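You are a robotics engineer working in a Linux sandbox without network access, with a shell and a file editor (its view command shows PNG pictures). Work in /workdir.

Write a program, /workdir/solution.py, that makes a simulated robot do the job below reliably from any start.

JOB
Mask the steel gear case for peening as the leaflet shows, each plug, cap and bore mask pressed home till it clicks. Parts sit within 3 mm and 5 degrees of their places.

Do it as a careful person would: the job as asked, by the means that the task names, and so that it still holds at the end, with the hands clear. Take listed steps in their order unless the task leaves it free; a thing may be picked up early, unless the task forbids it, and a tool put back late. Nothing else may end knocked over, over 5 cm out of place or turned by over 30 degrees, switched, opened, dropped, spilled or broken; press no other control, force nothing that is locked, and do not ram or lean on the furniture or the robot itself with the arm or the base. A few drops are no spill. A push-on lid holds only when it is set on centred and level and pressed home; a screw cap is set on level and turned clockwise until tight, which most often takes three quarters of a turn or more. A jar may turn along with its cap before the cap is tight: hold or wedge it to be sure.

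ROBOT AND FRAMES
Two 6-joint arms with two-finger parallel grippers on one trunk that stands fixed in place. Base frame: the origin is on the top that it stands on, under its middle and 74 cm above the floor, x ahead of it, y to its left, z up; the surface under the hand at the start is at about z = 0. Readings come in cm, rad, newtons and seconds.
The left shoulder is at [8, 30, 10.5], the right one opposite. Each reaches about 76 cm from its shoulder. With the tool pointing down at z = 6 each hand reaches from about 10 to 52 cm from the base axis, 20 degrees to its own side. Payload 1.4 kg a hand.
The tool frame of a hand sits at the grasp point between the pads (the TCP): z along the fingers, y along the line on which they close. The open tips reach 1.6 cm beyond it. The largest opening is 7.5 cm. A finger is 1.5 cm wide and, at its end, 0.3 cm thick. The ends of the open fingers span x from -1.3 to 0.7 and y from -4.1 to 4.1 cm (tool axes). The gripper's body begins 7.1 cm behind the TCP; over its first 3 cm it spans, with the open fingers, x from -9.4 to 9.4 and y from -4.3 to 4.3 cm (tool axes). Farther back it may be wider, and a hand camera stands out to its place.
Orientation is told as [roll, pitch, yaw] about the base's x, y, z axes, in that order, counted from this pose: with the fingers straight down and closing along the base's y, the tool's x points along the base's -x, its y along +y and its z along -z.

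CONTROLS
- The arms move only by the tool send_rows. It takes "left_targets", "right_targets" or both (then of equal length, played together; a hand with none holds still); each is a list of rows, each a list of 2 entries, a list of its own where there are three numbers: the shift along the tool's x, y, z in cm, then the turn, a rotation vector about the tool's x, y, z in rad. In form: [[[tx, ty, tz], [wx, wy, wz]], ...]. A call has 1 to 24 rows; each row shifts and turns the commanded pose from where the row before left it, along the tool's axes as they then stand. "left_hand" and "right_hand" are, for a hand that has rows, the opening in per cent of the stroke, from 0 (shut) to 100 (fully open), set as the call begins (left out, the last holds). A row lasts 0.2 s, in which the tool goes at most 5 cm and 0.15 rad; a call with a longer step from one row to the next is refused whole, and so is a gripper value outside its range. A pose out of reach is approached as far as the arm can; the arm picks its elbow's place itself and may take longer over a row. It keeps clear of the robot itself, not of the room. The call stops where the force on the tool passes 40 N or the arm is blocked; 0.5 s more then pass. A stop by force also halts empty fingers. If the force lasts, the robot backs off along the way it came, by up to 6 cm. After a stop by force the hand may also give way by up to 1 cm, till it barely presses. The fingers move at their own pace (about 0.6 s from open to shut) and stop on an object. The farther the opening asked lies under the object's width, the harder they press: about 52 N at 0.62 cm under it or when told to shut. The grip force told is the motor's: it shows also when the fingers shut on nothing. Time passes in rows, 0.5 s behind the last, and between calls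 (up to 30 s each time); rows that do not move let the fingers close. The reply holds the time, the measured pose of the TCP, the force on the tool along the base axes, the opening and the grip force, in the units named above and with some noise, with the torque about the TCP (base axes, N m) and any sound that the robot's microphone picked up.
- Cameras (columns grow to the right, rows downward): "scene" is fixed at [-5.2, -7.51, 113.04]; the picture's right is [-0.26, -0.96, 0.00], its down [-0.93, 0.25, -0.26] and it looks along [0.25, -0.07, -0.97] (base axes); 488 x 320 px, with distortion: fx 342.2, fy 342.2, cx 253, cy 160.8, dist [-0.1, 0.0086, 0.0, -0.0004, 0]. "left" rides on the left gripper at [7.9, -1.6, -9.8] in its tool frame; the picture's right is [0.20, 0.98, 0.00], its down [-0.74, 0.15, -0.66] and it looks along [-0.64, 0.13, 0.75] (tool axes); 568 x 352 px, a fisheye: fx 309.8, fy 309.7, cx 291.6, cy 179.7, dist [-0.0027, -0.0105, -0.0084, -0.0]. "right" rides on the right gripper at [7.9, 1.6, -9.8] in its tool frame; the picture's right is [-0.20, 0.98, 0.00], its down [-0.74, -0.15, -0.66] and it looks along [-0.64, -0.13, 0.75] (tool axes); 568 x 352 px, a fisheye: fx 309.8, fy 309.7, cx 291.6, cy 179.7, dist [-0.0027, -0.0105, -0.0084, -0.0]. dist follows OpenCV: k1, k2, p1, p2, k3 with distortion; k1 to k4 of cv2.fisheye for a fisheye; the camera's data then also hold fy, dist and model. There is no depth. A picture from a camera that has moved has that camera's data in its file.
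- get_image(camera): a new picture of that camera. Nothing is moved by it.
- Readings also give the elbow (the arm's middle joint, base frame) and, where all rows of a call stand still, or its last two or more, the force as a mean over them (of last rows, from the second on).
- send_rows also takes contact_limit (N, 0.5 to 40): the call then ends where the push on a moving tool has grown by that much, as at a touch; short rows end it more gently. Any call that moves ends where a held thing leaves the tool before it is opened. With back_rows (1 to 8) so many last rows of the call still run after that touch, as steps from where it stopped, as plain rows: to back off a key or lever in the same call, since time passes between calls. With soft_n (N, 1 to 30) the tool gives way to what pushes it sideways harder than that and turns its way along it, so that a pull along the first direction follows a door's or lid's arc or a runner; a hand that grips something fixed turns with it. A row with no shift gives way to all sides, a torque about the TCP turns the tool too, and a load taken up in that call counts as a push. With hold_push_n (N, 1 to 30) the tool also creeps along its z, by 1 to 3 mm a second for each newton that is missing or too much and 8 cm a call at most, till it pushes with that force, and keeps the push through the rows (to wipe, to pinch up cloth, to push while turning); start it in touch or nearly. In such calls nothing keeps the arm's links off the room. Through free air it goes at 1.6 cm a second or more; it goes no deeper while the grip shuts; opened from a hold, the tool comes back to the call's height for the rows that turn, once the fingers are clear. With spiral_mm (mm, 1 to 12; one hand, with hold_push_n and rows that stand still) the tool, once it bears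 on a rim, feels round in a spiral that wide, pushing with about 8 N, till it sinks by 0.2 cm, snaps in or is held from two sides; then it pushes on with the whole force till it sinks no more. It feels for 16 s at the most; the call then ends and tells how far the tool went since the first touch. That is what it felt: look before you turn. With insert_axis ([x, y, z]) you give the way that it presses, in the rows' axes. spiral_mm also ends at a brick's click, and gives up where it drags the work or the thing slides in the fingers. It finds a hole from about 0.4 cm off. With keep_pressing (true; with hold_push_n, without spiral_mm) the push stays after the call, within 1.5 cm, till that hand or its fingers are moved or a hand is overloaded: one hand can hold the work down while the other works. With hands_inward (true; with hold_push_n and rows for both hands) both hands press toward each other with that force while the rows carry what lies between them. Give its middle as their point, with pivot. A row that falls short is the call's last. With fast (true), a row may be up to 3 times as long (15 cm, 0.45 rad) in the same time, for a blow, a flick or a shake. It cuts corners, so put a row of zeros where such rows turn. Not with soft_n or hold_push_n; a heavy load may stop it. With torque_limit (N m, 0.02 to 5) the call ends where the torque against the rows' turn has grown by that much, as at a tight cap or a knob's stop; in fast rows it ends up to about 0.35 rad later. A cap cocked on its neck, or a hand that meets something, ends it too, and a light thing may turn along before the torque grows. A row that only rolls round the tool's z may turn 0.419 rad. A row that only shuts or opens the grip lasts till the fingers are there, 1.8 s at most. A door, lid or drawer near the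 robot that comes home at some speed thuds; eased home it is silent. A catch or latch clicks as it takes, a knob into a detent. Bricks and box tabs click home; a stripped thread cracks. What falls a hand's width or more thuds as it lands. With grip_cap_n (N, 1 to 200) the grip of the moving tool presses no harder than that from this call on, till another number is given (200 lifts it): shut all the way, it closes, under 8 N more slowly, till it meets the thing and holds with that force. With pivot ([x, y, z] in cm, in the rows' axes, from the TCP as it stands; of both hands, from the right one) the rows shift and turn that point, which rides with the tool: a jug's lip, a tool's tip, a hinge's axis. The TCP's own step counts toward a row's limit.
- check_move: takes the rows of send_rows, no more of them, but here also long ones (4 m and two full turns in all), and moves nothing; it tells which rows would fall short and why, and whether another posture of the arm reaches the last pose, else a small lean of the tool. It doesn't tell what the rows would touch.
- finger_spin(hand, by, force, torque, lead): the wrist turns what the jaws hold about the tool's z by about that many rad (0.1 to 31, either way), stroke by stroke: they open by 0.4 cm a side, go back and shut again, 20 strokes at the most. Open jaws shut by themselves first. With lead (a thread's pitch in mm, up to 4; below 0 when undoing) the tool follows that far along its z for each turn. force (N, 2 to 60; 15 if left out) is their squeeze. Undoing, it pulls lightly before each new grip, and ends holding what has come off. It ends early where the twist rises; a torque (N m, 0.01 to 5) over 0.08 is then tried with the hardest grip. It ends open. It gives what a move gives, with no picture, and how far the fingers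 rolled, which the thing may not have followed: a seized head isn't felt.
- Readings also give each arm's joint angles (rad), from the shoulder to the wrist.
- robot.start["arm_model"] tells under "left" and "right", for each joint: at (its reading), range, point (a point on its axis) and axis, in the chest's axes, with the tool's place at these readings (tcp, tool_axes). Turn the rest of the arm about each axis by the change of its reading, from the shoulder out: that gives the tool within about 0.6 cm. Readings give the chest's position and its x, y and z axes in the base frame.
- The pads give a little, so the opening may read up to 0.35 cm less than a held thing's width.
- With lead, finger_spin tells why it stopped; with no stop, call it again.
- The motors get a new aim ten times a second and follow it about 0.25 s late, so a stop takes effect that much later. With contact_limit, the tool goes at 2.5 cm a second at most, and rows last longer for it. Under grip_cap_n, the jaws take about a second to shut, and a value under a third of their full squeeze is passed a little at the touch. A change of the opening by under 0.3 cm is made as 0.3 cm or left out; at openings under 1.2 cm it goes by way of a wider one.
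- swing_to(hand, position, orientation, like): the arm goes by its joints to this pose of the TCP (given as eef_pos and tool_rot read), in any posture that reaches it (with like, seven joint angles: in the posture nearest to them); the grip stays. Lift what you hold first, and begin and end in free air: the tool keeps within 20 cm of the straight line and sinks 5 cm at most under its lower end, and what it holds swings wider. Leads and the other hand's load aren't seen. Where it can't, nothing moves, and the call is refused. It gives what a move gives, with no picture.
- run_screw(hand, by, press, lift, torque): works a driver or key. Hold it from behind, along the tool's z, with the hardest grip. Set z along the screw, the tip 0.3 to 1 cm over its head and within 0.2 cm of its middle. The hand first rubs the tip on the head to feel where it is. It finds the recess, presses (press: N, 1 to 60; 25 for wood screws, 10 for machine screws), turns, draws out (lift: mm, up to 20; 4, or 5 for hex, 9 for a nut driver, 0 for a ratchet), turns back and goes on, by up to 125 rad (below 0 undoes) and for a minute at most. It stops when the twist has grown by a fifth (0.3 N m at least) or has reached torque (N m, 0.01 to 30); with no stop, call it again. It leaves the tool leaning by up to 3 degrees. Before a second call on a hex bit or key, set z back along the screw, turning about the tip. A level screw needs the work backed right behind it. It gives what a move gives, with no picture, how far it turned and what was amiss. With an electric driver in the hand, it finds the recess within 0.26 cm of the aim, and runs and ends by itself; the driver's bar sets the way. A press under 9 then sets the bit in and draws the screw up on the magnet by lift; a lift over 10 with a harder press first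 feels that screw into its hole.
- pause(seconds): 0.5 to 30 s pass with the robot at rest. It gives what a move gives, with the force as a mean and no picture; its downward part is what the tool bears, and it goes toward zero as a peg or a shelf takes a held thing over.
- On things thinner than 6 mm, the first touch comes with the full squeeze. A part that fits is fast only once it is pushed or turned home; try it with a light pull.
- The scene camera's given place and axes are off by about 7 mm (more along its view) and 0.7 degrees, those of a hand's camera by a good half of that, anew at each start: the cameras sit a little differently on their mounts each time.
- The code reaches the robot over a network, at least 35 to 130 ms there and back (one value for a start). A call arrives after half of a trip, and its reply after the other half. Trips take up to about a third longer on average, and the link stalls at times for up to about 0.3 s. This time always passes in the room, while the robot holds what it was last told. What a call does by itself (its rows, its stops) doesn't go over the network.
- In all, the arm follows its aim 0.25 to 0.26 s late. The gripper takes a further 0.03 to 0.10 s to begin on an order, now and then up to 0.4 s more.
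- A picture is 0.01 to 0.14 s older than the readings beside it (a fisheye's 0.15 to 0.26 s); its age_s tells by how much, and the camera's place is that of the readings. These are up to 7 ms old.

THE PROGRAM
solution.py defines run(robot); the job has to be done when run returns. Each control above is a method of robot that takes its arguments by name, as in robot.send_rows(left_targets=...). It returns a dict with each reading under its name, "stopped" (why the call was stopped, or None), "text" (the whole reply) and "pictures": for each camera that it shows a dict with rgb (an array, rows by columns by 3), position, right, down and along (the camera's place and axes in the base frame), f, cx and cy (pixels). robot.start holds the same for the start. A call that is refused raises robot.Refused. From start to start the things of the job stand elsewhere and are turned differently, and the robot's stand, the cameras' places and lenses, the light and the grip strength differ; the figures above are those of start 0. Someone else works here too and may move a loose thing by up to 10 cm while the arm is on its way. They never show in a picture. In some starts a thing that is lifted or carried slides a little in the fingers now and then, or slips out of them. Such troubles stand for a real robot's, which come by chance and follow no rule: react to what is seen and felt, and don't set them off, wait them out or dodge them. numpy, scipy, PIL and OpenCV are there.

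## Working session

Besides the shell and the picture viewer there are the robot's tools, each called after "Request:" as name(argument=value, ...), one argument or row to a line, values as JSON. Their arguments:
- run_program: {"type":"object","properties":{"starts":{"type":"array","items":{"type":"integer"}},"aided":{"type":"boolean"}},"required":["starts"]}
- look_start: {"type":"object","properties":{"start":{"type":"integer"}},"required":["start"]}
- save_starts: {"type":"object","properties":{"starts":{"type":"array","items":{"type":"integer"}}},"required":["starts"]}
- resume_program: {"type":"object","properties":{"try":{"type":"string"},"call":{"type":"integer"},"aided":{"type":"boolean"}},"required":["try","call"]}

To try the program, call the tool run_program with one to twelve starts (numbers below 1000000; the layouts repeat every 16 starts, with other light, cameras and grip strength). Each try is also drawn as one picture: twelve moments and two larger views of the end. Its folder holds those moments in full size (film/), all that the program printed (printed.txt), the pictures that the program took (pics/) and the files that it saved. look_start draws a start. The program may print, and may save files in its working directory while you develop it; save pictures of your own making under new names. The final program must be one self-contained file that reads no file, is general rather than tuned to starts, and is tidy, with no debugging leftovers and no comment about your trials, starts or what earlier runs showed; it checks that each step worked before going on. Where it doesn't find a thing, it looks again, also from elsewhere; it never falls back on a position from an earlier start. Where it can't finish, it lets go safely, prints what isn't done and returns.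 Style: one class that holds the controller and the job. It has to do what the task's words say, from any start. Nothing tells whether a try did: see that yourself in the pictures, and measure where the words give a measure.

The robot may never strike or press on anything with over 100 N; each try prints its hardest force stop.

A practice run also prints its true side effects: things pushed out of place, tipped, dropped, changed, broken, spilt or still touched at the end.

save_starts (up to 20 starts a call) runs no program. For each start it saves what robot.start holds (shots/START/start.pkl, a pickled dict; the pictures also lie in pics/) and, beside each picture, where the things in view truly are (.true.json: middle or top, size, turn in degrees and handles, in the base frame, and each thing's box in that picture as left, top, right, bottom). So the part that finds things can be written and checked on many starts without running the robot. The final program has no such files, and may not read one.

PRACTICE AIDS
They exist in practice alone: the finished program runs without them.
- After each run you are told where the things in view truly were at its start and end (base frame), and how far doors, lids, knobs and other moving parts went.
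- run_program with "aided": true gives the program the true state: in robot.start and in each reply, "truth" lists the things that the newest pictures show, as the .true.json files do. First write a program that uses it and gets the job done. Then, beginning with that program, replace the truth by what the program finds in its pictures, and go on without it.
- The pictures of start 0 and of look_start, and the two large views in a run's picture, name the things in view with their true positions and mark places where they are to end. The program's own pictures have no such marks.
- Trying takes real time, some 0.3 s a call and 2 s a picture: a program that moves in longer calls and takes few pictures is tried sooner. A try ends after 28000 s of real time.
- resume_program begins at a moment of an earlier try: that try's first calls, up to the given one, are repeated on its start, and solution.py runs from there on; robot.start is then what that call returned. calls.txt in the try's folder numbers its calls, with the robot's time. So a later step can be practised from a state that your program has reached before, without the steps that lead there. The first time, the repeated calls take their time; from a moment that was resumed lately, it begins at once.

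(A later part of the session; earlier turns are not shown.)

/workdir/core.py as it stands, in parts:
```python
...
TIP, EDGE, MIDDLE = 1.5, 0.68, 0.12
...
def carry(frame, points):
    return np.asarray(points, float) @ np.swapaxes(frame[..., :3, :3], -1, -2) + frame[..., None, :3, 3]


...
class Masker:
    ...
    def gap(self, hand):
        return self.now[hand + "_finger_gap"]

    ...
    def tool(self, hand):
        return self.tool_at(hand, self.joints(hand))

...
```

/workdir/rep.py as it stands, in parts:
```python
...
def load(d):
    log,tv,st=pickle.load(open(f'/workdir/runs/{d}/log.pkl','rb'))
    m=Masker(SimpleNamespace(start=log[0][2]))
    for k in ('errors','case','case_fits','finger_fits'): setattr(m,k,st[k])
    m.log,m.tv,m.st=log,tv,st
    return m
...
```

View /workdir/tmp/a.png

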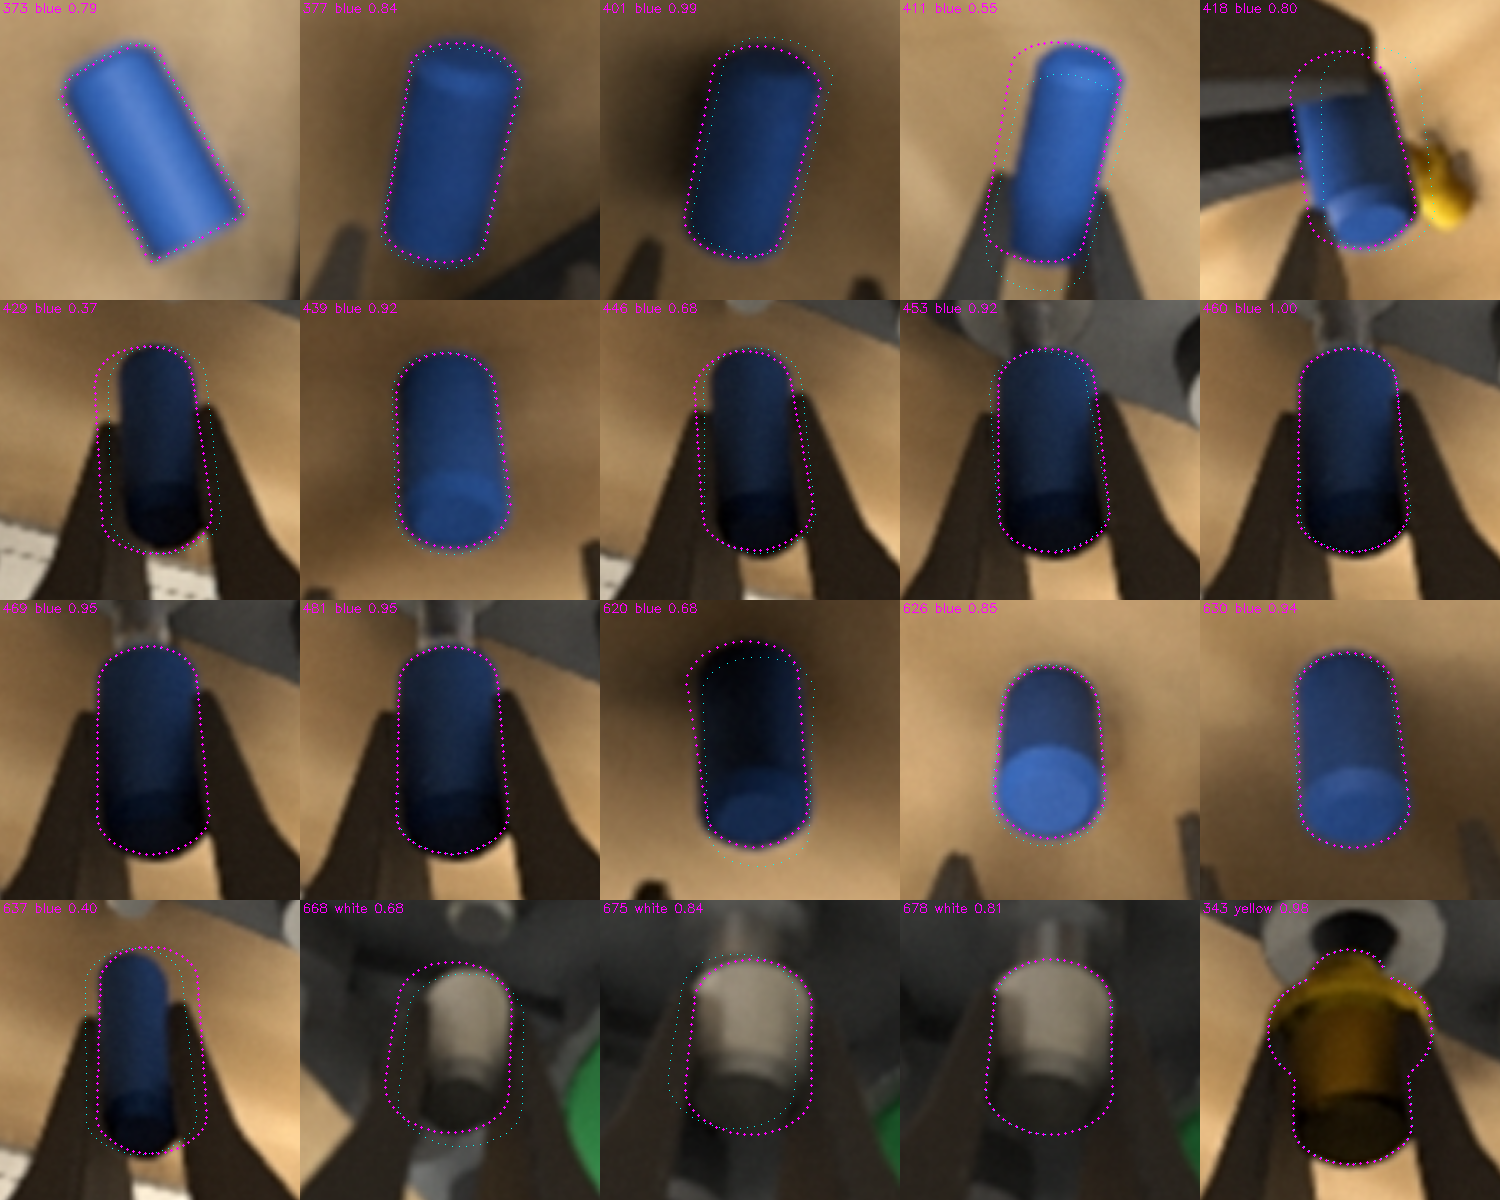

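```bash
cd /workdir && cat > seq.py <<'E'
"""seq.py run first last hand: readings call by call"""
from rep import *
m=load(sys.argv[1]);h=sys.argv[4]
for i in range(int(sys.argv[2]),int(sys.argv[3])+1):
    n,k,r=m.log[i]
    if n=='get_image' or isinstance(r,str): print(i,n);continue
    m.now=r;T=m.tool(h)
    kk={a:(len(b) if 'targets' in a else (np.round(b,2).tolist() if not isinstance(b,str) else b)) for a,b in k.items() if a not in('position','orientation')}
    print(i,n[:5],'t%.1f'%r['clock'],'tip',carry(T,[[MIDDLE,0,TIP]])[0],'gap',m.gap(h),r[h+'_gripper_force'],'F',r[h+'_ft_force'],r.get('heard') or '',r.get('stopped') or '',kk)
E
python3 seq.py 012_start10 359 371 right; python3 seq.py 012_start4 226 239 right;python3 seq.py 012_start4 452 464 right; sed -n 118,132p runs/012_start4/notes.txt | cut -c1-200;  sed -n 270,282p runs/012_start4/notes.txt | cut -c1-200
```

```text
359 get_image
360 send_ t558.2 tip [38.39  1.48  4.23] gap 1.41 8.2 F [-3.2, -2.9, 0.0]   {'right_targets': 10}
361 send_ t559.5 tip [38.4   1.5   4.02] gap 1.34 49.8 F [-2.9, -2.2, 0.1]   {'right_targets': 4, 'right_hand': 0, 'grip_cap_n': 200}
362 pause t560.6 tip [38.4   1.5   4.02] gap 1.34 50.2 F [-3.6, -1.6, -0.4]   {'seconds': 0.5}
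363 get_image
364 send_ t562.2 tip [38.48  1.52  3.5 ] gap 1.34 50.0 F [2.7, 3.0, 11.7] snap  {'right_targets': 5, 'hold_push_n': 20, 'insert_axis': [0.23, 0.04, 0.97]}
365 pause t563.3 tip [38.48  1.52  3.5 ] gap 1.34 50.1 F [3.0, 2.7, 11.6]   {'seconds': 0.5}
366 get_image
367 send_ t564.8 tip [38.48  1.53  3.66] gap 2.24 0.1 F [0.2, -0.2, 0.5]   {'right_targets': 1, 'right_hand': 29.87}
368 send_ t565.9 tip [38.25  1.36  4.18] gap 2.24 0.0 F [-1.6, -2.5, -0.5]   {'right_targets': 3}
369 swing t567.2 tip [ 37.01 -29.01  10.57] gap 2.24 0.1 F [5.5, 0.3, 1.9] pop  {'hand': 'right'}
370 swing t568.5 tip [ 17.66 -40.1   10.77] gap 2.24 0.0 F [2.0, -1.7, 1.6]   {'hand': 'right'}
371 swing t570.2 tip [ 17.64 -40.06  10.82] gap 2.24 0.1 F [0.3, -1.4, 0.9]   {'hand': 'left'}
226 send_ t326.0 tip [ 33.12 -21.31   4.11] gap 2.12 14.4 F [-1.4, -0.4, 0.6]   {'right_targets': 8}
227 send_ t327.5 tip [ 33.12 -21.34   3.85] gap 2.12 14.6 F [0.1, -0.2, 2.9]   {'right_targets': 5}
228 send_ t328.9 tip [ 33.13 -21.36   3.83] gap 2.06 53.5 F [-1.5, 0.8, 1.2]   {'right_targets': 4, 'right_hand': 0, 'grip_cap_n': 200}
229 pause t329.9 tip [ 33.13 -21.36   3.83] gap 2.06 53.4 F [-3.0, 0.4, 2.3]   {'seconds': 0.5}
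230 get_image
231 send_ t331.6 tip [ 33.12 -21.28   3.66] gap 2.06 53.3 F [-1.9, -0.6, 15.8]   {'right_targets': 5, 'hold_push_n': 20, 'insert_axis': [0.23, -0.01, 0.97]}
232 send_ t333.1 tip [ 32.98 -21.33   3.25] gap 2.06 53.6 F [-4.3, -1.1, 25.0] snap  {'right_targets': 5, 'hold_push_n': 30, 'insert_axis': [0.23, -0.01, 0.97]}
233 pause t334.2 tip [ 32.98 -21.33   3.25] gap 2.06 53.9 F [-3.9, -0.9, 24.9]   {'seconds': 0.5}
234 get_image
235 send_ t335.2 tip [ 32.76 -21.07   3.24] gap 2.93 0.0 F [-2.8, -0.6, 25.4]   {'right_targets': 1, 'right_hand': 39.47}
236 send_ t336.4 tip [ 32.8  -21.14   3.7 ] gap 2.96 0.2 F [-3.7, -1.2, -1.5]   {'right_targets': 3}
237 swing t337.8 tip [ 19.03 -41.11  11.17] gap 2.96 0.1 F [2.6, -1.2, 0.8] pop  {'hand': 'right'}
238 swing t339.1 tip [ 18.93 -41.03  11.12] gap 2.96 0.1 F [1.4, -0.5, 2.0]   {'hand': 'left'}
239 swing t340.3 tip [ 18.88 -40.99  11.13] gap 2.96 0.0 F [1.2, -0.5, 1.1]   {'hand': 'left'}
452 send_ t663.4 tip [ 18.8  -40.96  11.07] gap 1.94 0.1 F [1.5, -0.2, -0.2]   {'left_targets': 10}
453 send_ t665.0 tip [ 18.79 -40.96  11.06] gap 1.94 0.1 F [1.2, 0.0, 0.3]   {'left_targets': 5}
454 send_ t666.3 tip [ 18.79 -40.96  11.06] gap 1.94 0.1 F [0.1, -0.6, 0.2]   {'left_targets': 4, 'left_hand': 0, 'grip_cap_n': 200}
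455 pause t667.4 tip [ 18.79 -40.96  11.06] gap 1.94 0.1 F [0.0, -1.1, 0.6]   {'seconds': 0.5}
456 get_image
457 send_ t669.0 tip [ 18.79 -40.96  11.06] gap 1.94 0.0 F [0.9, -0.1, 0.3] snap  {'left_targets': 5, 'hold_push_n': 20, 'insert_axis': [0.2, -0.01, 0.98]}
458 pause t670.1 tip [ 18.79 -40.96  11.06] gap 1.94 0.0 F [1.4, -1.1, -0.3]   {'seconds': 0.5}
459 get_image
460 send_ t671.1 tip [ 18.79 -40.95  11.06] gap 1.94 0.1 F [0.6, -0.2, 1.4]   {'left_targets': 1, 'left_hand': 29.73}
461 send_ t672.3 tip [ 18.79 -40.95  11.07] gap 1.94 0.2 F [1.0, 0.3, 1.1]   {'left_targets': 3}
462 swing t673.6 tip [ 18.81 -40.93  11.07] gap 1.94 0.2 F [0.8, 0.1, 0.1] pop  {'hand': 'left'}
463 swing t674.9 tip [ 18.79 -40.95  11.07] gap 1.94 0.1 F [0.3, -0.7, -0.6]   {'hand': 'left'}
464 swing t676.0 tip [ 20.05 -42.66  11.28] gap 1.94 0.0 F [0.2, 1.6, -1.2]   {'hand': 'right'}
   trim 3 0.066 -> 0.010
   case 225 right share 0.73 hits 394 off [-0.05 -0.05 -0.06  0.02 -0.01  0.03]
   track 225 orange share 0.76 hits 78 moved [0. 0. 0.] turn 1 mid [ 33.36 -21.28   5.06] tilt 2
   held foot [ 0.42 -0.01  3.07] axis [-0.23  0.01 -0.97]
   mouth 225 foot-mouth [-0.12 -0.02  0.42] way 0.031 tilt [-0.75 -1.55]
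[225 t=324 real=528] dip right
   lower 1.17 foot-mouth [ 0.03  0.07 -0.45] F [-1.4, -0.4, 0.6]
   lower 0.45 foot-mouth [ 0.05  0.06 -0.72] F [0.1, -0.2, 2.9]
   reply 232 send_rows None ['heard: snap']
   pressed True calls 2 [ 0.12  0.12 -1.32] F [-3.24, -1.05, 23.75] [-4.3, -1.1, 25.0] 2.06
[236 t=336 real=555] advance red
[236 t=336 real=555] examine ('red', array([31.07, 25.05,  0.8 ]))
   reply 237 swing_to None ['heard: pop']
   track 241 red share 0.98 hits 60 moved [ 0.02 -0.01 -0.11] turn 2 mid [31.34 24.97  0.66] tilt 96
   track 241 red share 0.75 hits 44 moved [-0.01 -0.05  0.01] turn 15 mid [31.29 24.88  1.1 ] tilt 63
   track 451 yellow share 0.83 hits 39 moved [-0.03  0.04  0.06] turn 0 mid [34.86 -4.41  5.2 ] tilt 2
   held foot [ 0.25 -0.02  3.17] axis [-0.2   0.01 -0.98]
   mouth 451 foot-mouth [-0.11 -0.05  0.85] way 0.069 tilt [ 2.29 -0.66]
[451 t=661 real=1074] dip left
   lower 1.60 foot-mouth [-0.05  0.01 -0.46] F [-0.2, 0.7, 1.1]
   lower 0.44 foot-mouth [-0.02  0.01 -0.97] F [1.0, -1.4, 2.2]
   reply 457 send_rows None ['heard: snap']
   pressed True calls 1 [-0.11  0.02 -1.18] F [1.96, -2.65, 10.57] [0.5, -1.2, 12.3] 1.33
[461 t=672 real=1097] advance blue
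[461 t=672 real=1097] examine ('blue', array([ 22.65, -29.04,   0.69]))
   reply 462 swing_to None ['heard: pop']
   track 467 blue share 0.97 hits 60 moved [-0.02 -0.   -0.19] turn 5 mid [ 22.29 -29.02   0.5 ] tilt 92 mouth [0.   0.01 1.08]
   track 467 blue share 0.76 hits 45 moved [ 0.01  0.03 -0.15] turn 4 mid [ 22.24 -29.1    1.13] tilt 135 mouth [0.   0.72 1.23]
```

```bash
cd /workdir && python3 seq.py 012_start10 115 124 left | grep -v get_im; echo; python3 seq.py 012_start10 176 183 right| grep -v get_im; echo; python3 seq.py 012_start10 257 267 left| grep -v get_im; echo; python3 seq.py 012_start10 679 689 left| grep -v get_im; echo; python3 seq.py 012_start4 455 462 left| grep -v get_im; echo; python3 seq.py 012_start10 469 478 right| grep -v get_im; python3 - <<'E'
from rep import *
m=load('012_start10')
for i in (364,367,368): print(m.log[i][1], m.log[i][2]['text'][:900] if i==364 else '')
E
```

```text
115 send_ t158.0 tip [32.24  8.23  3.84] gap 2.11 13.3 F [-1.5, 1.2, 0.9]   {'left_targets': 9}
116 send_ t159.4 tip [32.23  8.22  3.84] gap 2.07 50.0 F [-0.5, 2.0, 0.4]   {'left_targets': 4, 'left_hand': 0, 'grip_cap_n': 200}
117 pause t160.4 tip [32.23  8.22  3.84] gap 2.07 50.0 F [-2.1, 1.0, 0.5]   {'seconds': 0.5}
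119 send_ t162.1 tip [32.3   8.22  3.58] gap 2.07 50.8 F [2.1, -1.6, 14.8] snap  {'left_targets': 5, 'hold_push_n': 20, 'insert_axis': [0.17, -0.01, 0.98]}
120 pause t163.1 tip [32.3   8.22  3.58] gap 2.07 50.4 F [1.4, -1.5, 14.3]   {'seconds': 0.5}
122 send_ t164.9 tip [32.24  8.24  3.67] gap 2.97 0.0 F [1.0, -0.7, 0.9]   {'left_targets': 1, 'left_hand': 39.6}
123 send_ t166.1 tip [32.3   8.2   4.94] gap 2.97 0.0 F [-2.4, 1.5, -1.5]   {'left_targets': 3}
124 swing t167.8 tip [18.17 39.88 13.88] gap 2.97 0.2 F [1.8, -1.4, 1.0]   {'hand': 'left'}

177 send_ t246.0 tip [32.2  -1.39  3.78] gap 2.03 50.4 F [0.1, -1.5, 12.8]   {'right_targets': 5, 'hold_push_n': 20, 'insert_axis': [0.18, 0.01, 0.98]}
178 send_ t247.5 tip [32.14 -1.35  3.57] gap 2.03 50.1 F [-0.3, -2.1, 23.2] snap  {'right_targets': 5, 'hold_push_n': 30, 'insert_axis': [0.18, 0.01, 0.98]}
179 pause t248.6 tip [32.14 -1.35  3.57] gap 2.03 50.5 F [-1.1, -2.4, 22.8]   {'seconds': 0.5}
181 send_ t250.0 tip [32.24 -1.35  3.81] gap 2.93 0.0 F [2.1, 0.0, 0.9]   {'right_targets': 1, 'right_hand': 39.07}
182 send_ t251.2 tip [32.27 -1.36  3.63] gap 2.93 0.1 F [-2.8, -3.8, 3.7]   {'right_targets': 3}
183 swing t252.2 tip [32.8  -0.96 11.22] gap 2.93 0.0 F [0.0, 0.4, 0.5]   {'hand': 'right'}

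257 send_ t384.2 tip [38.65 10.19  4.05] gap 1.04 20.4 F [-1.0, 0.6, 0.7]   {'left_targets': 10}
258 send_ t386.0 tip [38.66 10.24  3.52] gap 1.06 21.4 F [-0.5, 0.9, 1.9]   {'left_targets': 6}
259 send_ t387.3 tip [38.64 10.24  3.51] gap 1.04 48.2 F [-2.9, 2.0, 1.1]   {'left_targets': 4, 'left_hand': 0, 'grip_cap_n': 200}
260 pause t388.4 tip [38.64 10.24  3.52] gap 1.04 48.0 F [-2.8, 2.4, 2.2]   {'seconds': 0.5}
262 send_ t390.0 tip [38.67 10.31  3.27] gap 1.04 48.7 F [1.6, -0.6, 13.6] snap  {'left_targets': 5, 'hold_push_n': 20, 'insert_axis': [0.16, 0.01, 0.99]}
263 pause t391.1 tip [38.69 10.34  3.27] gap 1.04 48.8 F [-0.2, -1.2, 14.3]   {'seconds': 0.5}
265 send_ t392.5 tip [38.7  10.36  3.4 ] gap 1.95 0.1 F [0.0, 0.4, 0.4]   {'left_targets': 1, 'left_hand': 25.87}
266 send_ t393.7 tip [38.51 10.43  4.38] gap 1.95 0.2 F [1.8, -0.5, -0.8]   {'left_targets': 3}
267 swing t394.6 tip [39.01 10.14 11.67] gap 1.95 0.0 F [0.2, 0.5, -1.0]   {'hand': 'left'}

679 send_ t1119.8 tip [30.19 15.44  4.  ] gap 1.5 14.5 F [-1.1, 1.7, 0.2]   {'left_targets': 8}
680 send_ t1121.2 tip [30.2  15.44  4.  ] gap 1.46 52.8 F [-0.1, 0.8, 0.2]   {'left_targets': 4, 'left_hand': 0, 'grip_cap_n': 200}
681 pause t1122.2 tip [30.2  15.44  4.  ] gap 1.46 53.0 F [-1.0, 1.0, 1.2]   {'seconds': 0.5}
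683 send_ t1123.9 tip [30.31 15.43  3.56] gap 1.46 52.7 F [1.1, -0.8, 16.0]   {'left_targets': 5, 'hold_push_n': 20, 'insert_axis': [0.15, -0.01, 0.99]}
684 send_ t1125.4 tip [30.27 15.49  3.31] gap 1.46 53.2 F [-3.6, -0.4, 25.7] snap  {'left_targets': 5, 'hold_push_n': 30, 'insert_axis': [0.15, -0.01, 0.99]}
685 pause t1126.5 tip [30.3 15.5  3.3] gap 1.46 52.7 F [-3.8, 0.1, 25.7]   {'seconds': 0.5}
687 send_ t1127.8 tip [30.27 15.58  1.76] gap 2.32 0.1 F [-4.7, 0.4, 16.6]   {'left_targets': 1, 'left_hand': 31.47}
688 send_ t1129.0 tip [30.1  15.72  3.36] gap 2.35 0.0 F [-1.0, 1.3, -1.9]   {'left_targets': 3}
689 swing t1130.6 tip [18.4  40.15 11.01] gap 2.35 0.2 F [0.2, -0.4, -0.1]   {'hand': 'left'}

455 pause t667.4 tip [34.81 -4.14  3.64] gap 1.33 55.6 F [0.1, -0.8, 2.9]   {'seconds': 0.5}
457 send_ t669.0 tip [34.83 -4.19  3.43] gap 1.33 55.5 F [0.5, -1.2, 12.3] snap  {'left_targets': 5, 'hold_push_n': 20, 'insert_axis': [0.2, -0.01, 0.98]}
458 pause t670.1 tip [34.83 -4.2   3.42] gap 1.33 55.9 F [-0.1, -1.1, 10.2]   {'seconds': 0.5}
460 send_ t671.1 tip [34.79 -4.31  3.07] gap 2.23 0.1 F [-1.7, 1.7, 8.2]   {'left_targets': 1, 'left_hand': 29.73}
461 send_ t672.3 tip [34.6  -3.98  4.17] gap 2.23 0.0 F [-3.6, 6.1, -1.5]   {'left_targets': 3}
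462 swing t673.6 tip [37.19 27.38 10.71] gap 2.23 0.1 F [3.8, -1.0, 0.6] pop  {'hand': 'left'}

470 send_ t718.9 tip [38.42 -7.19  5.76] gap 1.22 19.8 F [-0.6, -1.1, 3.8]   {'right_targets': 10}
471 send_ t720.6 tip [38.39 -7.14  5.73] gap 1.22 19.5 F [1.4, 0.8, 6.7]   {'right_targets': 6}
472 pause t721.7 tip [38.56 -7.11  5.06] gap 1.22 20.1 F [0.8, 0.6, 1.8]   {'seconds': 0.5}
474 send_ t724.5 tip [38.61 -7.15  6.01] gap 1.22 19.7 F [2.9, 1.1, -0.1]   {'right_targets': 11}
475 send_ t725.5 tip [38.59 -7.23  6.71] gap 1.22 19.6 F [5.4, 4.3, 0.7]   {'right_targets': 2}
476 send_ t729.3 tip [38.39 -7.36  6.73] gap 1.22 20.0 F [4.0, 3.0, 0.1]   {'right_targets': 16}
477 send_ t733.0 tip [38.41 -7.17  6.68] gap 1.22 19.7 F [0.7, 0.3, -0.4]   {'right_targets': 16}
478 send_ t736.8 tip [38.47 -7.18  6.79] gap 1.22 19.5 F [1.4, 1.4, -0.2]   {'right_targets': 16}
{'right_targets': [[[0.0, 0.0, 0.0], [0.0, 0.0, 0.0]], [[0.0, 0.0, 0.0], [0.0, 0.0, 0.0]], [[0.0, 0.0, 0.0], [0.0, 0.0, 0.0]], [[0.0, 0.0, 0.0], [0.0, 0.0, 0.0]], [[0.0, 0.0, 0.0], [0.0, 0.0, 0.0]]], 'hold_push_n': 20, 'insert_axis': [0.2274400333545173, 0.03617518975259617, 0.9731199241984799]} clock: 562.2
left_eef_pos: [18.28, 40.24, 12.44]
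left_tool_rot: [-0.002, -0.091, 0.698]
left_ft_force: [-0.3, 0.4, -0.1]
left_mean force: [0.16, 0.22, -0.09]
left_torque: [-0.01, -0.03, -0.02]
left_finger_gap: 1.96
left_gripper_force: 0.1
left_joint angles: [-0.7, -0.347, 0.0, 2.101, 1.297, 1.569, 0.0]
left_elbow: [0.6, 25.5, 35.29]
right_eef_pos: [38.47, 2.43, 5.4]
right_tool_rot: [-0.044, -0.285, 0.836]
right_ft_force: [2.7, 3.0, 11.7]
right_mean force: [1.71, 1.83, 9.07]
right_torque: [-0.1, 0.27, -0.01]
right_finger_gap: 1.34
right_gripper_force: 50.0
right_joint angles: [0.801, 0.66, 0.0, 1.218, 0.977, 1.604, -0.035]
right_elbow: [18.71, -17.0, 31.4]
right joints allow a turn about the tool's z of: [2.094, -2.094]
chest position: [0.0, -0.01, 10.48]
chest axes: [[1.0, 0.0, 0.0001], [0.0, 1.0, 0.0], [-0.0001, 0.0, 1.0]]
heard: snap
{'right_targets': [[[0.0, 0.0, 0.0], [0.0, 0.0, 0.0]]], 'right_hand': 29.86666666666667} 
{'right_targets': [[[-0.27273549506546146, -0.03948199784040085, -0.8883375289551236], [-0.00022130347401500754, 0.006499969521250237, -0.00022125580469513822]], [[-0.3078765847374072, -0.04872662234935632, -1.1245568647537623], [4.8368763596348274e-08, -1.4253335226125829e-06, 4.85169584692782e-08]], [[-0.3068392748676345, -0.0486651876130928, -1.1237861735467596], [1.657470634044569e-07, -4.8842440468793274e-06, 1.6625488748475732e-07]]]} 
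```

```bash
cd /workdir && cat > dips.py <<'E'
from rep import *
import re
for d in sys.argv[2:]:
    m=load(d);L=open(f'runs/{d}/notes.txt').read().split('\n');kind=None
    for j,l in enumerate(L):
        if '] advance' in l: kind=l.split()[-1]
        if '] dip' in l and (sys.argv[1]=='all' or kind in sys.argv[1]):
            n=int(l[1:].split()[0]);h=l.split()[-1];out=[]
            for i in range(n+1,n+9):
                nm,k,r=m.log[i]
                if nm=='get_image': break
                m.now=r;out.append('%.2f/%.0f'%(carry(m.tool(h),[[MIDDLE,0,TIP]])[0][2],r[h+'_ft_force'][2]))
            print(d[4:],n,kind,L[j-1].split('foot-mouth')[-1][:70],'|',L[j+1].split('foot-mouth')[-1].split('F')[0],' '.join(out))
E
python3 dips.py all 012_start10 012_start0 012_start3 012_start4
```

```text
start10 114 green  [-0.04  0.11  0.64] way 0.045 tilt [ 1.06 -1.34] |  [-0.01 -0.05 -0.74]  3.84/1 3.84/0 3.84/0
start10 171 orange  [-0.03  0.04  0.29] way 0.034 tilt [2.68 1.87] |  [ 0.06 -0.01 -0.39]  4.35/-0 4.00/2 4.00/2 4.00/1
start10 256 red  [0.07 0.19 0.69] way 0.124 tilt [-2.07 -2.06] |  [ 0.07  0.06 -0.24]  4.05/1 3.52/2 3.51/1 3.52/2
start10 343 yellow  [-0.06 -0.1   0.61] way 0.103 tilt [-0.27  0.21] |  [ 0.22 -0.02 -0.25]  4.62/0 4.58/3 4.57/2
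start10 359 yellow  [-0.12 -0.    0.77] way 0.004 tilt [ 1.71 -0.21] |  [-0.15  0.09 -0.61]  4.23/0 4.02/0 4.02/-0
start10 469 blue  [-0.11  0.03  0.72] way 0.044 tilt [ 0.63 -0.13] |  [-0.03  0.05 -0.24]  5.76/4 5.73/7 5.06/2
start10 481 blue  [-0.06 -0.02  0.7 ] way 0.026 tilt [ 1.19 -0.39] |  [ 0.03  0.04 -0.26]  5.75/2 5.72/4 5.72/6
start10 489 blue  [0.09 0.03 0.36] way 0.144 tilt [-0.47  0.22] |  [ 0.27  0.17 -0.3 ]  5.75/3 5.70/4 5.70/3
start10 514 blue  [-0.2  -0.02  0.67] way 0.123 tilt [ 0.1  -0.74] |  [-0.08  0.05 -0.28]  5.73/2 5.71/2 5.71/2
start10 525 blue  [-0.11  0.1   0.74] way 0.110 tilt [-0.47 -1.13] |  [ 0.07  0.12 -0.3 ]  5.76/2 5.74/6 5.73/5
start10 548 blue  [-0.09 -0.11  0.7 ] way 0.103 tilt [2.26 0.26] |  [ 0.01 -0.04 -0.37]  5.76/4 5.72/4 5.72/4
start10 565 blue  [0.19 0.01 0.36] way 0.239 tilt [ 0.03 -0.36] |  [ 0.22 -0.01 -0.39]  5.75/1 5.73/4 5.73/3
start10 605 blue  [-0.44 -0.03  1.17] way 0.319 tilt [-0.16  0.31] |  [-0.2   0.02 -0.44]  5.73/2 5.72/6 5.72/4
start10 678 white  [0.04 0.04 0.27] way 0.040 tilt [-1.77  2.43] |  [ 0.06 -0.09 -0.64]  4.00/0 4.00/0 4.00/1
start0 144 green  [0.04 0.12 0.55] way 0.035 tilt [-0.18 -1.45] |  [-0.03 -0.11 -0.74]  3.94/1 3.92/1 3.93/2
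start0 216 orange  [-0.1  -0.1   0.43] way 0.031 tilt [-0.28  0.59] |  [ 0.13 -0.04 -0.4 ]  4.17/2 3.82/3 3.82/2 3.82/3
start0 293 red  [0.01 0.08 0.35] way 0.006 tilt [-0.48 -0.17] |  [-0.02 -0.07 -0.57]  3.92/0 3.92/-0 3.92/0
start0 397 yellow  [-0.17  0.15  0.89] way 0.163 tilt [3.95 0.67] |  [-0.18 -0.15 -0.43]  4.81/0 4.46/1 4.45/0 4.45/1
start0 533 blue  [-0.    0.12  1.09] way 0.016 tilt [ 0.2  -1.67] |  [ 0.05 -0.08 -0.19]  6.10/2 6.07/6 6.09/6
start0 541 blue  [0.04 0.05 0.35] way 0.049 tilt [-0.63 -0.67] |  [ 0.08 -0.06 -0.18]  6.12/4 6.08/5 6.08/5
start0 574 blue  [0.11 0.05 0.38] way 0.119 tilt [ 0.44 -0.12] |  [ 0.08 -0.02 -0.22]  6.12/4 6.04/6 6.05/6
start0 588 blue  [-0.15  0.07  0.33] way 0.147 tilt [-1.44 -1.15] |  [-0.2   0.1  -0.32]  6.04/2 5.99/5 5.99/4
start0 616 blue  [0.01 0.17 0.33] way 0.121 tilt [-2.43 -3.04] |  [-0.05  0.09 -0.33]  6.05/3 5.97/5 5.98/6
start0 634 blue  [-0.02  0.    0.8 ] way 0.106 tilt [ 0.33 -0.76] |  [ 0.1  -0.22 -0.18]  6.17/1 6.10/5 6.09/6
start0 651 blue  [0.22 0.06 0.75] way 0.234 tilt [-0.62 -0.92] |  [ 0.18 -0.02 -0.28]  6.11/5 6.07/8 6.06/7
start0 666 blue  [-0.28  0.07  0.63] way 0.272 tilt [ 0.68 -1.17] |  [-0.24 -0.15 -0.29]  6.12/4 6.08/7 6.08/8
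start0 708 blue  [-0.05  0.1   0.65] way 0.042 tilt [-0.9  -1.52] |  [-0.13 -0.11 -0.28]  5.82/3 5.77/6 5.76/6
start0 743 blue  [-0.17 -0.12 -0.02] way 0.209 tilt [ 2.82 -0.01] |  [-0.25 -0.02 -0.31]  5.79/1 5.69/3 5.69/3
start0 751 blue  [0.11 0.13 0.73] way 0.123 tilt [ 0.99 -1.7 ] |  [ 0.1  -0.14 -0.28]  5.82/3 5.79/6 5.79/5
start0 759 blue  [-0.08  0.07  0.27] way 0.084 tilt [ 1.64 -0.85] |  [-0.08 -0.12 -0.31]  5.82/2 5.77/6 5.77/5
start0 793 blue  [0.01 0.14 0.35] way 0.087 tilt [ 1.82 -0.39] |  [ 0.09 -0.04 -0.3 ]  5.84/2 5.78/4 5.78/4
start0 821 blue  [ 0.01 -0.02  0.82] way 0.135 tilt [ 0.19 -1.9 ] |  [ 0.13 -0.32 -0.35]  5.82/4 5.78/5 5.78/6
start0 841 blue  [0.2  0.03 0.29] way 0.200 tilt [1.99 0.48] |  [ 0.23 -0.09 -0.35]  5.85/1 5.81/3 5.81/3
start0 878 blue  [-0.26  0.05  0.43] way 0.254 tilt [-0.1   0.26] |  [-0.32 -0.19 -0.35]  5.85/1 5.84/4 5.84/5
start0 958 white  [-0.11  0.02  0.65] way 0.091 tilt [ 0.9  -3.86] |  [ 0.06 -0.02 -0.23]  4.35/4 4.27/8 4.26/8
start0 970 white  [-0.13 -0.09  0.65] way 0.025 tilt [ 0.93 -0.36] |  [ 0.02 -0.   -0.24]  4.35/5 4.10/8 4.09/6
start0 995 white  [ 0.05 -0.04  0.5 ] way 0.144 tilt [-0.24  2.38] |  [ 0.22  0.01 -0.26]  4.38/2 4.30/7 4.30/6
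start0 1015 white  [-0.23 -0.06  0.51] way 0.127 tilt [0.44 3.01] |  [-0.09 -0.02 -0.37]  4.32/3 4.26/8 4.26/8
start0 1036 white  [-0.07  0.06  0.39] way 0.102 tilt [-0.49  2.23] |  [ 0.07  0.11 -0.42]  4.30/4 4.26/6 4.25/6
start0 1052 white  [-0.1  -0.15  0.44] way 0.117 tilt [-0.46  1.31] |  [ 0.06 -0.06 -0.43]  4.32/5 4.31/7 4.31/6
start0 1068 white  [ 0.15 -0.07  0.5 ] way 0.239 tilt [-2.85  1.04] |  [ 0.44 -0.07 -0.39]  4.34/3 4.32/7 4.32/6
start0 1083 white  [-0.3  -0.03  0.32] way 0.230 tilt [ 2.5  -1.66] |  [-0.09 -0.01 -0.51]  4.21/2 4.19/3 4.19/4
start3 217 orange  [-0.01 -0.15  0.41] way 0.037 tilt [-1.79  0.31] |  [-0.04  0.13 -0.66]  3.95/-2 3.95/-1 3.96/0
start3 319 red  [-0.05  0.12  0.48] way 0.059 tilt [-0.53  0.61] |  [ 0.01 -0.04 -0.54]  4.04/-0 3.94/1 3.94/-1
start3 455 yellow  [-0.07 -0.17  0.73] way 0.047 tilt [1.72 1.32] |  [-0.09  0.09 -0.83]  3.76/2 3.76/2 3.76/3
start3 547 blue  [-0.05  0.09  0.62] way 0.050 tilt [-1.27 -2.53] |  [-0.02 -0.06 -0.47]  5.25/-0 5.24/4 5.24/3
start3 584 blue  [0.09 0.19 0.89] way 0.121 tilt [-0.86 -1.08] |  [ 0.08 -0.05 -0.43]  5.33/2 5.23/4 5.22/5 5.22/4
start3 667 white  [-0.02 -0.13  0.65] way 0.108 tilt [-0.2   2.77] |    reply 668 send_rows None ['stops so far: 1, the hardest at 40 N'] 4.39/3 4.35/4 4.35/5
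start3 675 white  [-0.12 -0.04  0.77] way 0.045 tilt [0.55 3.01] |    reply 676 send_rows None ['stops so far: 1, the hardest at 40 N'] 4.34/5 4.33/6 4.33/6
start3 709 white  [ 0.01 -0.04  0.67] way 0.123 tilt [0.26 2.13] |    reply 710 send_rows None ['stops so far: 1, the hardest at 40 N'] 4.39/2 4.33/7 4.34/7
start3 733 white  [-0.16 -0.05  0.52] way 0.081 tilt [0.73 0.26] |    reply 734 send_rows None ['stops so far: 1, the hardest at 40 N'] 4.50/2 4.43/4 4.43/5
start3 750 white  [-0.09  0.03  0.7 ] way 0.124 tilt [1.48 0.34] |    reply 751 send_rows None ['stops so far: 1, the hardest at 40 N'] 4.45/5 4.36/10 4.36/8
start3 768 white  [-0.08 -0.14  0.63] way 0.060 tilt [1.04 0.35] |    reply 769 send_rows None ['stops so far: 1, the hardest at 40 N'] 4.42/4 4.39/8 4.39/8
start3 779 white  [ 0.14 -0.08  0.4 ] way 0.201 tilt [2.92 1.98] |    reply 780 send_rows None ['stops so far: 1, the hardest at 40 N'] 4.40/5 4.35/9 4.35/7
start3 790 white  [-0.33 -0.08  0.7 ] way 0.215 tilt [-0.23  0.51] |    reply 791 send_rows None ['stops so far: 1, the hardest at 40 N'] 4.46/2 4.39/7 4.40/6
start3 846 white  [-0.05 -0.05  0.55] way 0.050 tilt [ 1.21 -4.23] |    reply 847 send_rows None ['stops so far: 1, the hardest at 40 N'] 4.38/3 4.36/7 4.36/7
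start3 873 white  [-0.04 -0.05  0.71] way 0.093 tilt [-3.32 -3.78] |    reply 874 send_rows None ['stops so far: 1, the hardest at 40 N'] 4.41/6 4.36/9 4.37/9
start3 904 white  [-0.06 -0.03  0.42] way 0.022 tilt [2.94 1.48] |    reply 905 send_rows None ['stops so far: 1, the hardest at 40 N'] 4.40/5 4.36/8 4.36/8
start3 938 white  [-0.16 -0.05  0.47] way 0.065 tilt [ 0.67 -0.93] |    reply 939 send_rows None ['stops so far: 1, the hardest at 40 N'] 4.40/6 4.35/9 4.35/8
start3 949 white  [-0.06  0.06  0.35] way 0.105 tilt [-0.31 -0.71] |    reply 950 send_rows None ['stops so far: 1, the hardest at 40 N'] 4.38/5 4.34/6 4.34/7
start3 967 white  [-0.14 -0.14  0.74] way 0.100 tilt [-1.01 -0.6 ] |    reply 968 send_rows None ['stops so far: 1, the hardest at 40 N'] 4.44/5 4.42/10 4.42/9
start3 991 white  [ 0.13 -0.04  0.52] way 0.239 tilt [-0.64  3.58] |    reply 992 send_rows None ['stops so far: 1, the hardest at 40 N'] 4.34/4 4.32/7 4.25/7 4.25/6
start4 157 green  [-0.2  -0.11  1.16] way 0.052 tilt [0.99 0.38] |  [ 0.11 -0.   -0.65]  4.12/1 4.04/1 4.04/1
start4 225 orange  [-0.12 -0.02  0.42] way 0.031 tilt [-0.75 -1.55] |  [ 0.03  0.07 -0.45]  4.11/1 3.85/3 3.83/1 3.83/2
start4 305 red  [0.07 0.   0.43] way 0.133 tilt [-2.15 -2.35] |  [ 0.01 -0.05 -0.29]  4.93/2 4.13/2 4.12/1 4.12/2
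start4 451 yellow  [-0.11 -0.05  0.85] way 0.069 tilt [ 2.29 -0.66] |  [-0.05  0.01 -0.46]  4.15/1 3.65/2 3.64/2 3.64/3
start4 558 white  [-0.18 -0.02  0.61] way 0.049 tilt [-2.47  1.59] |  [-0.04 -0.03 -0.47]  4.07/1 3.98/2 3.97/2 3.96/2
```

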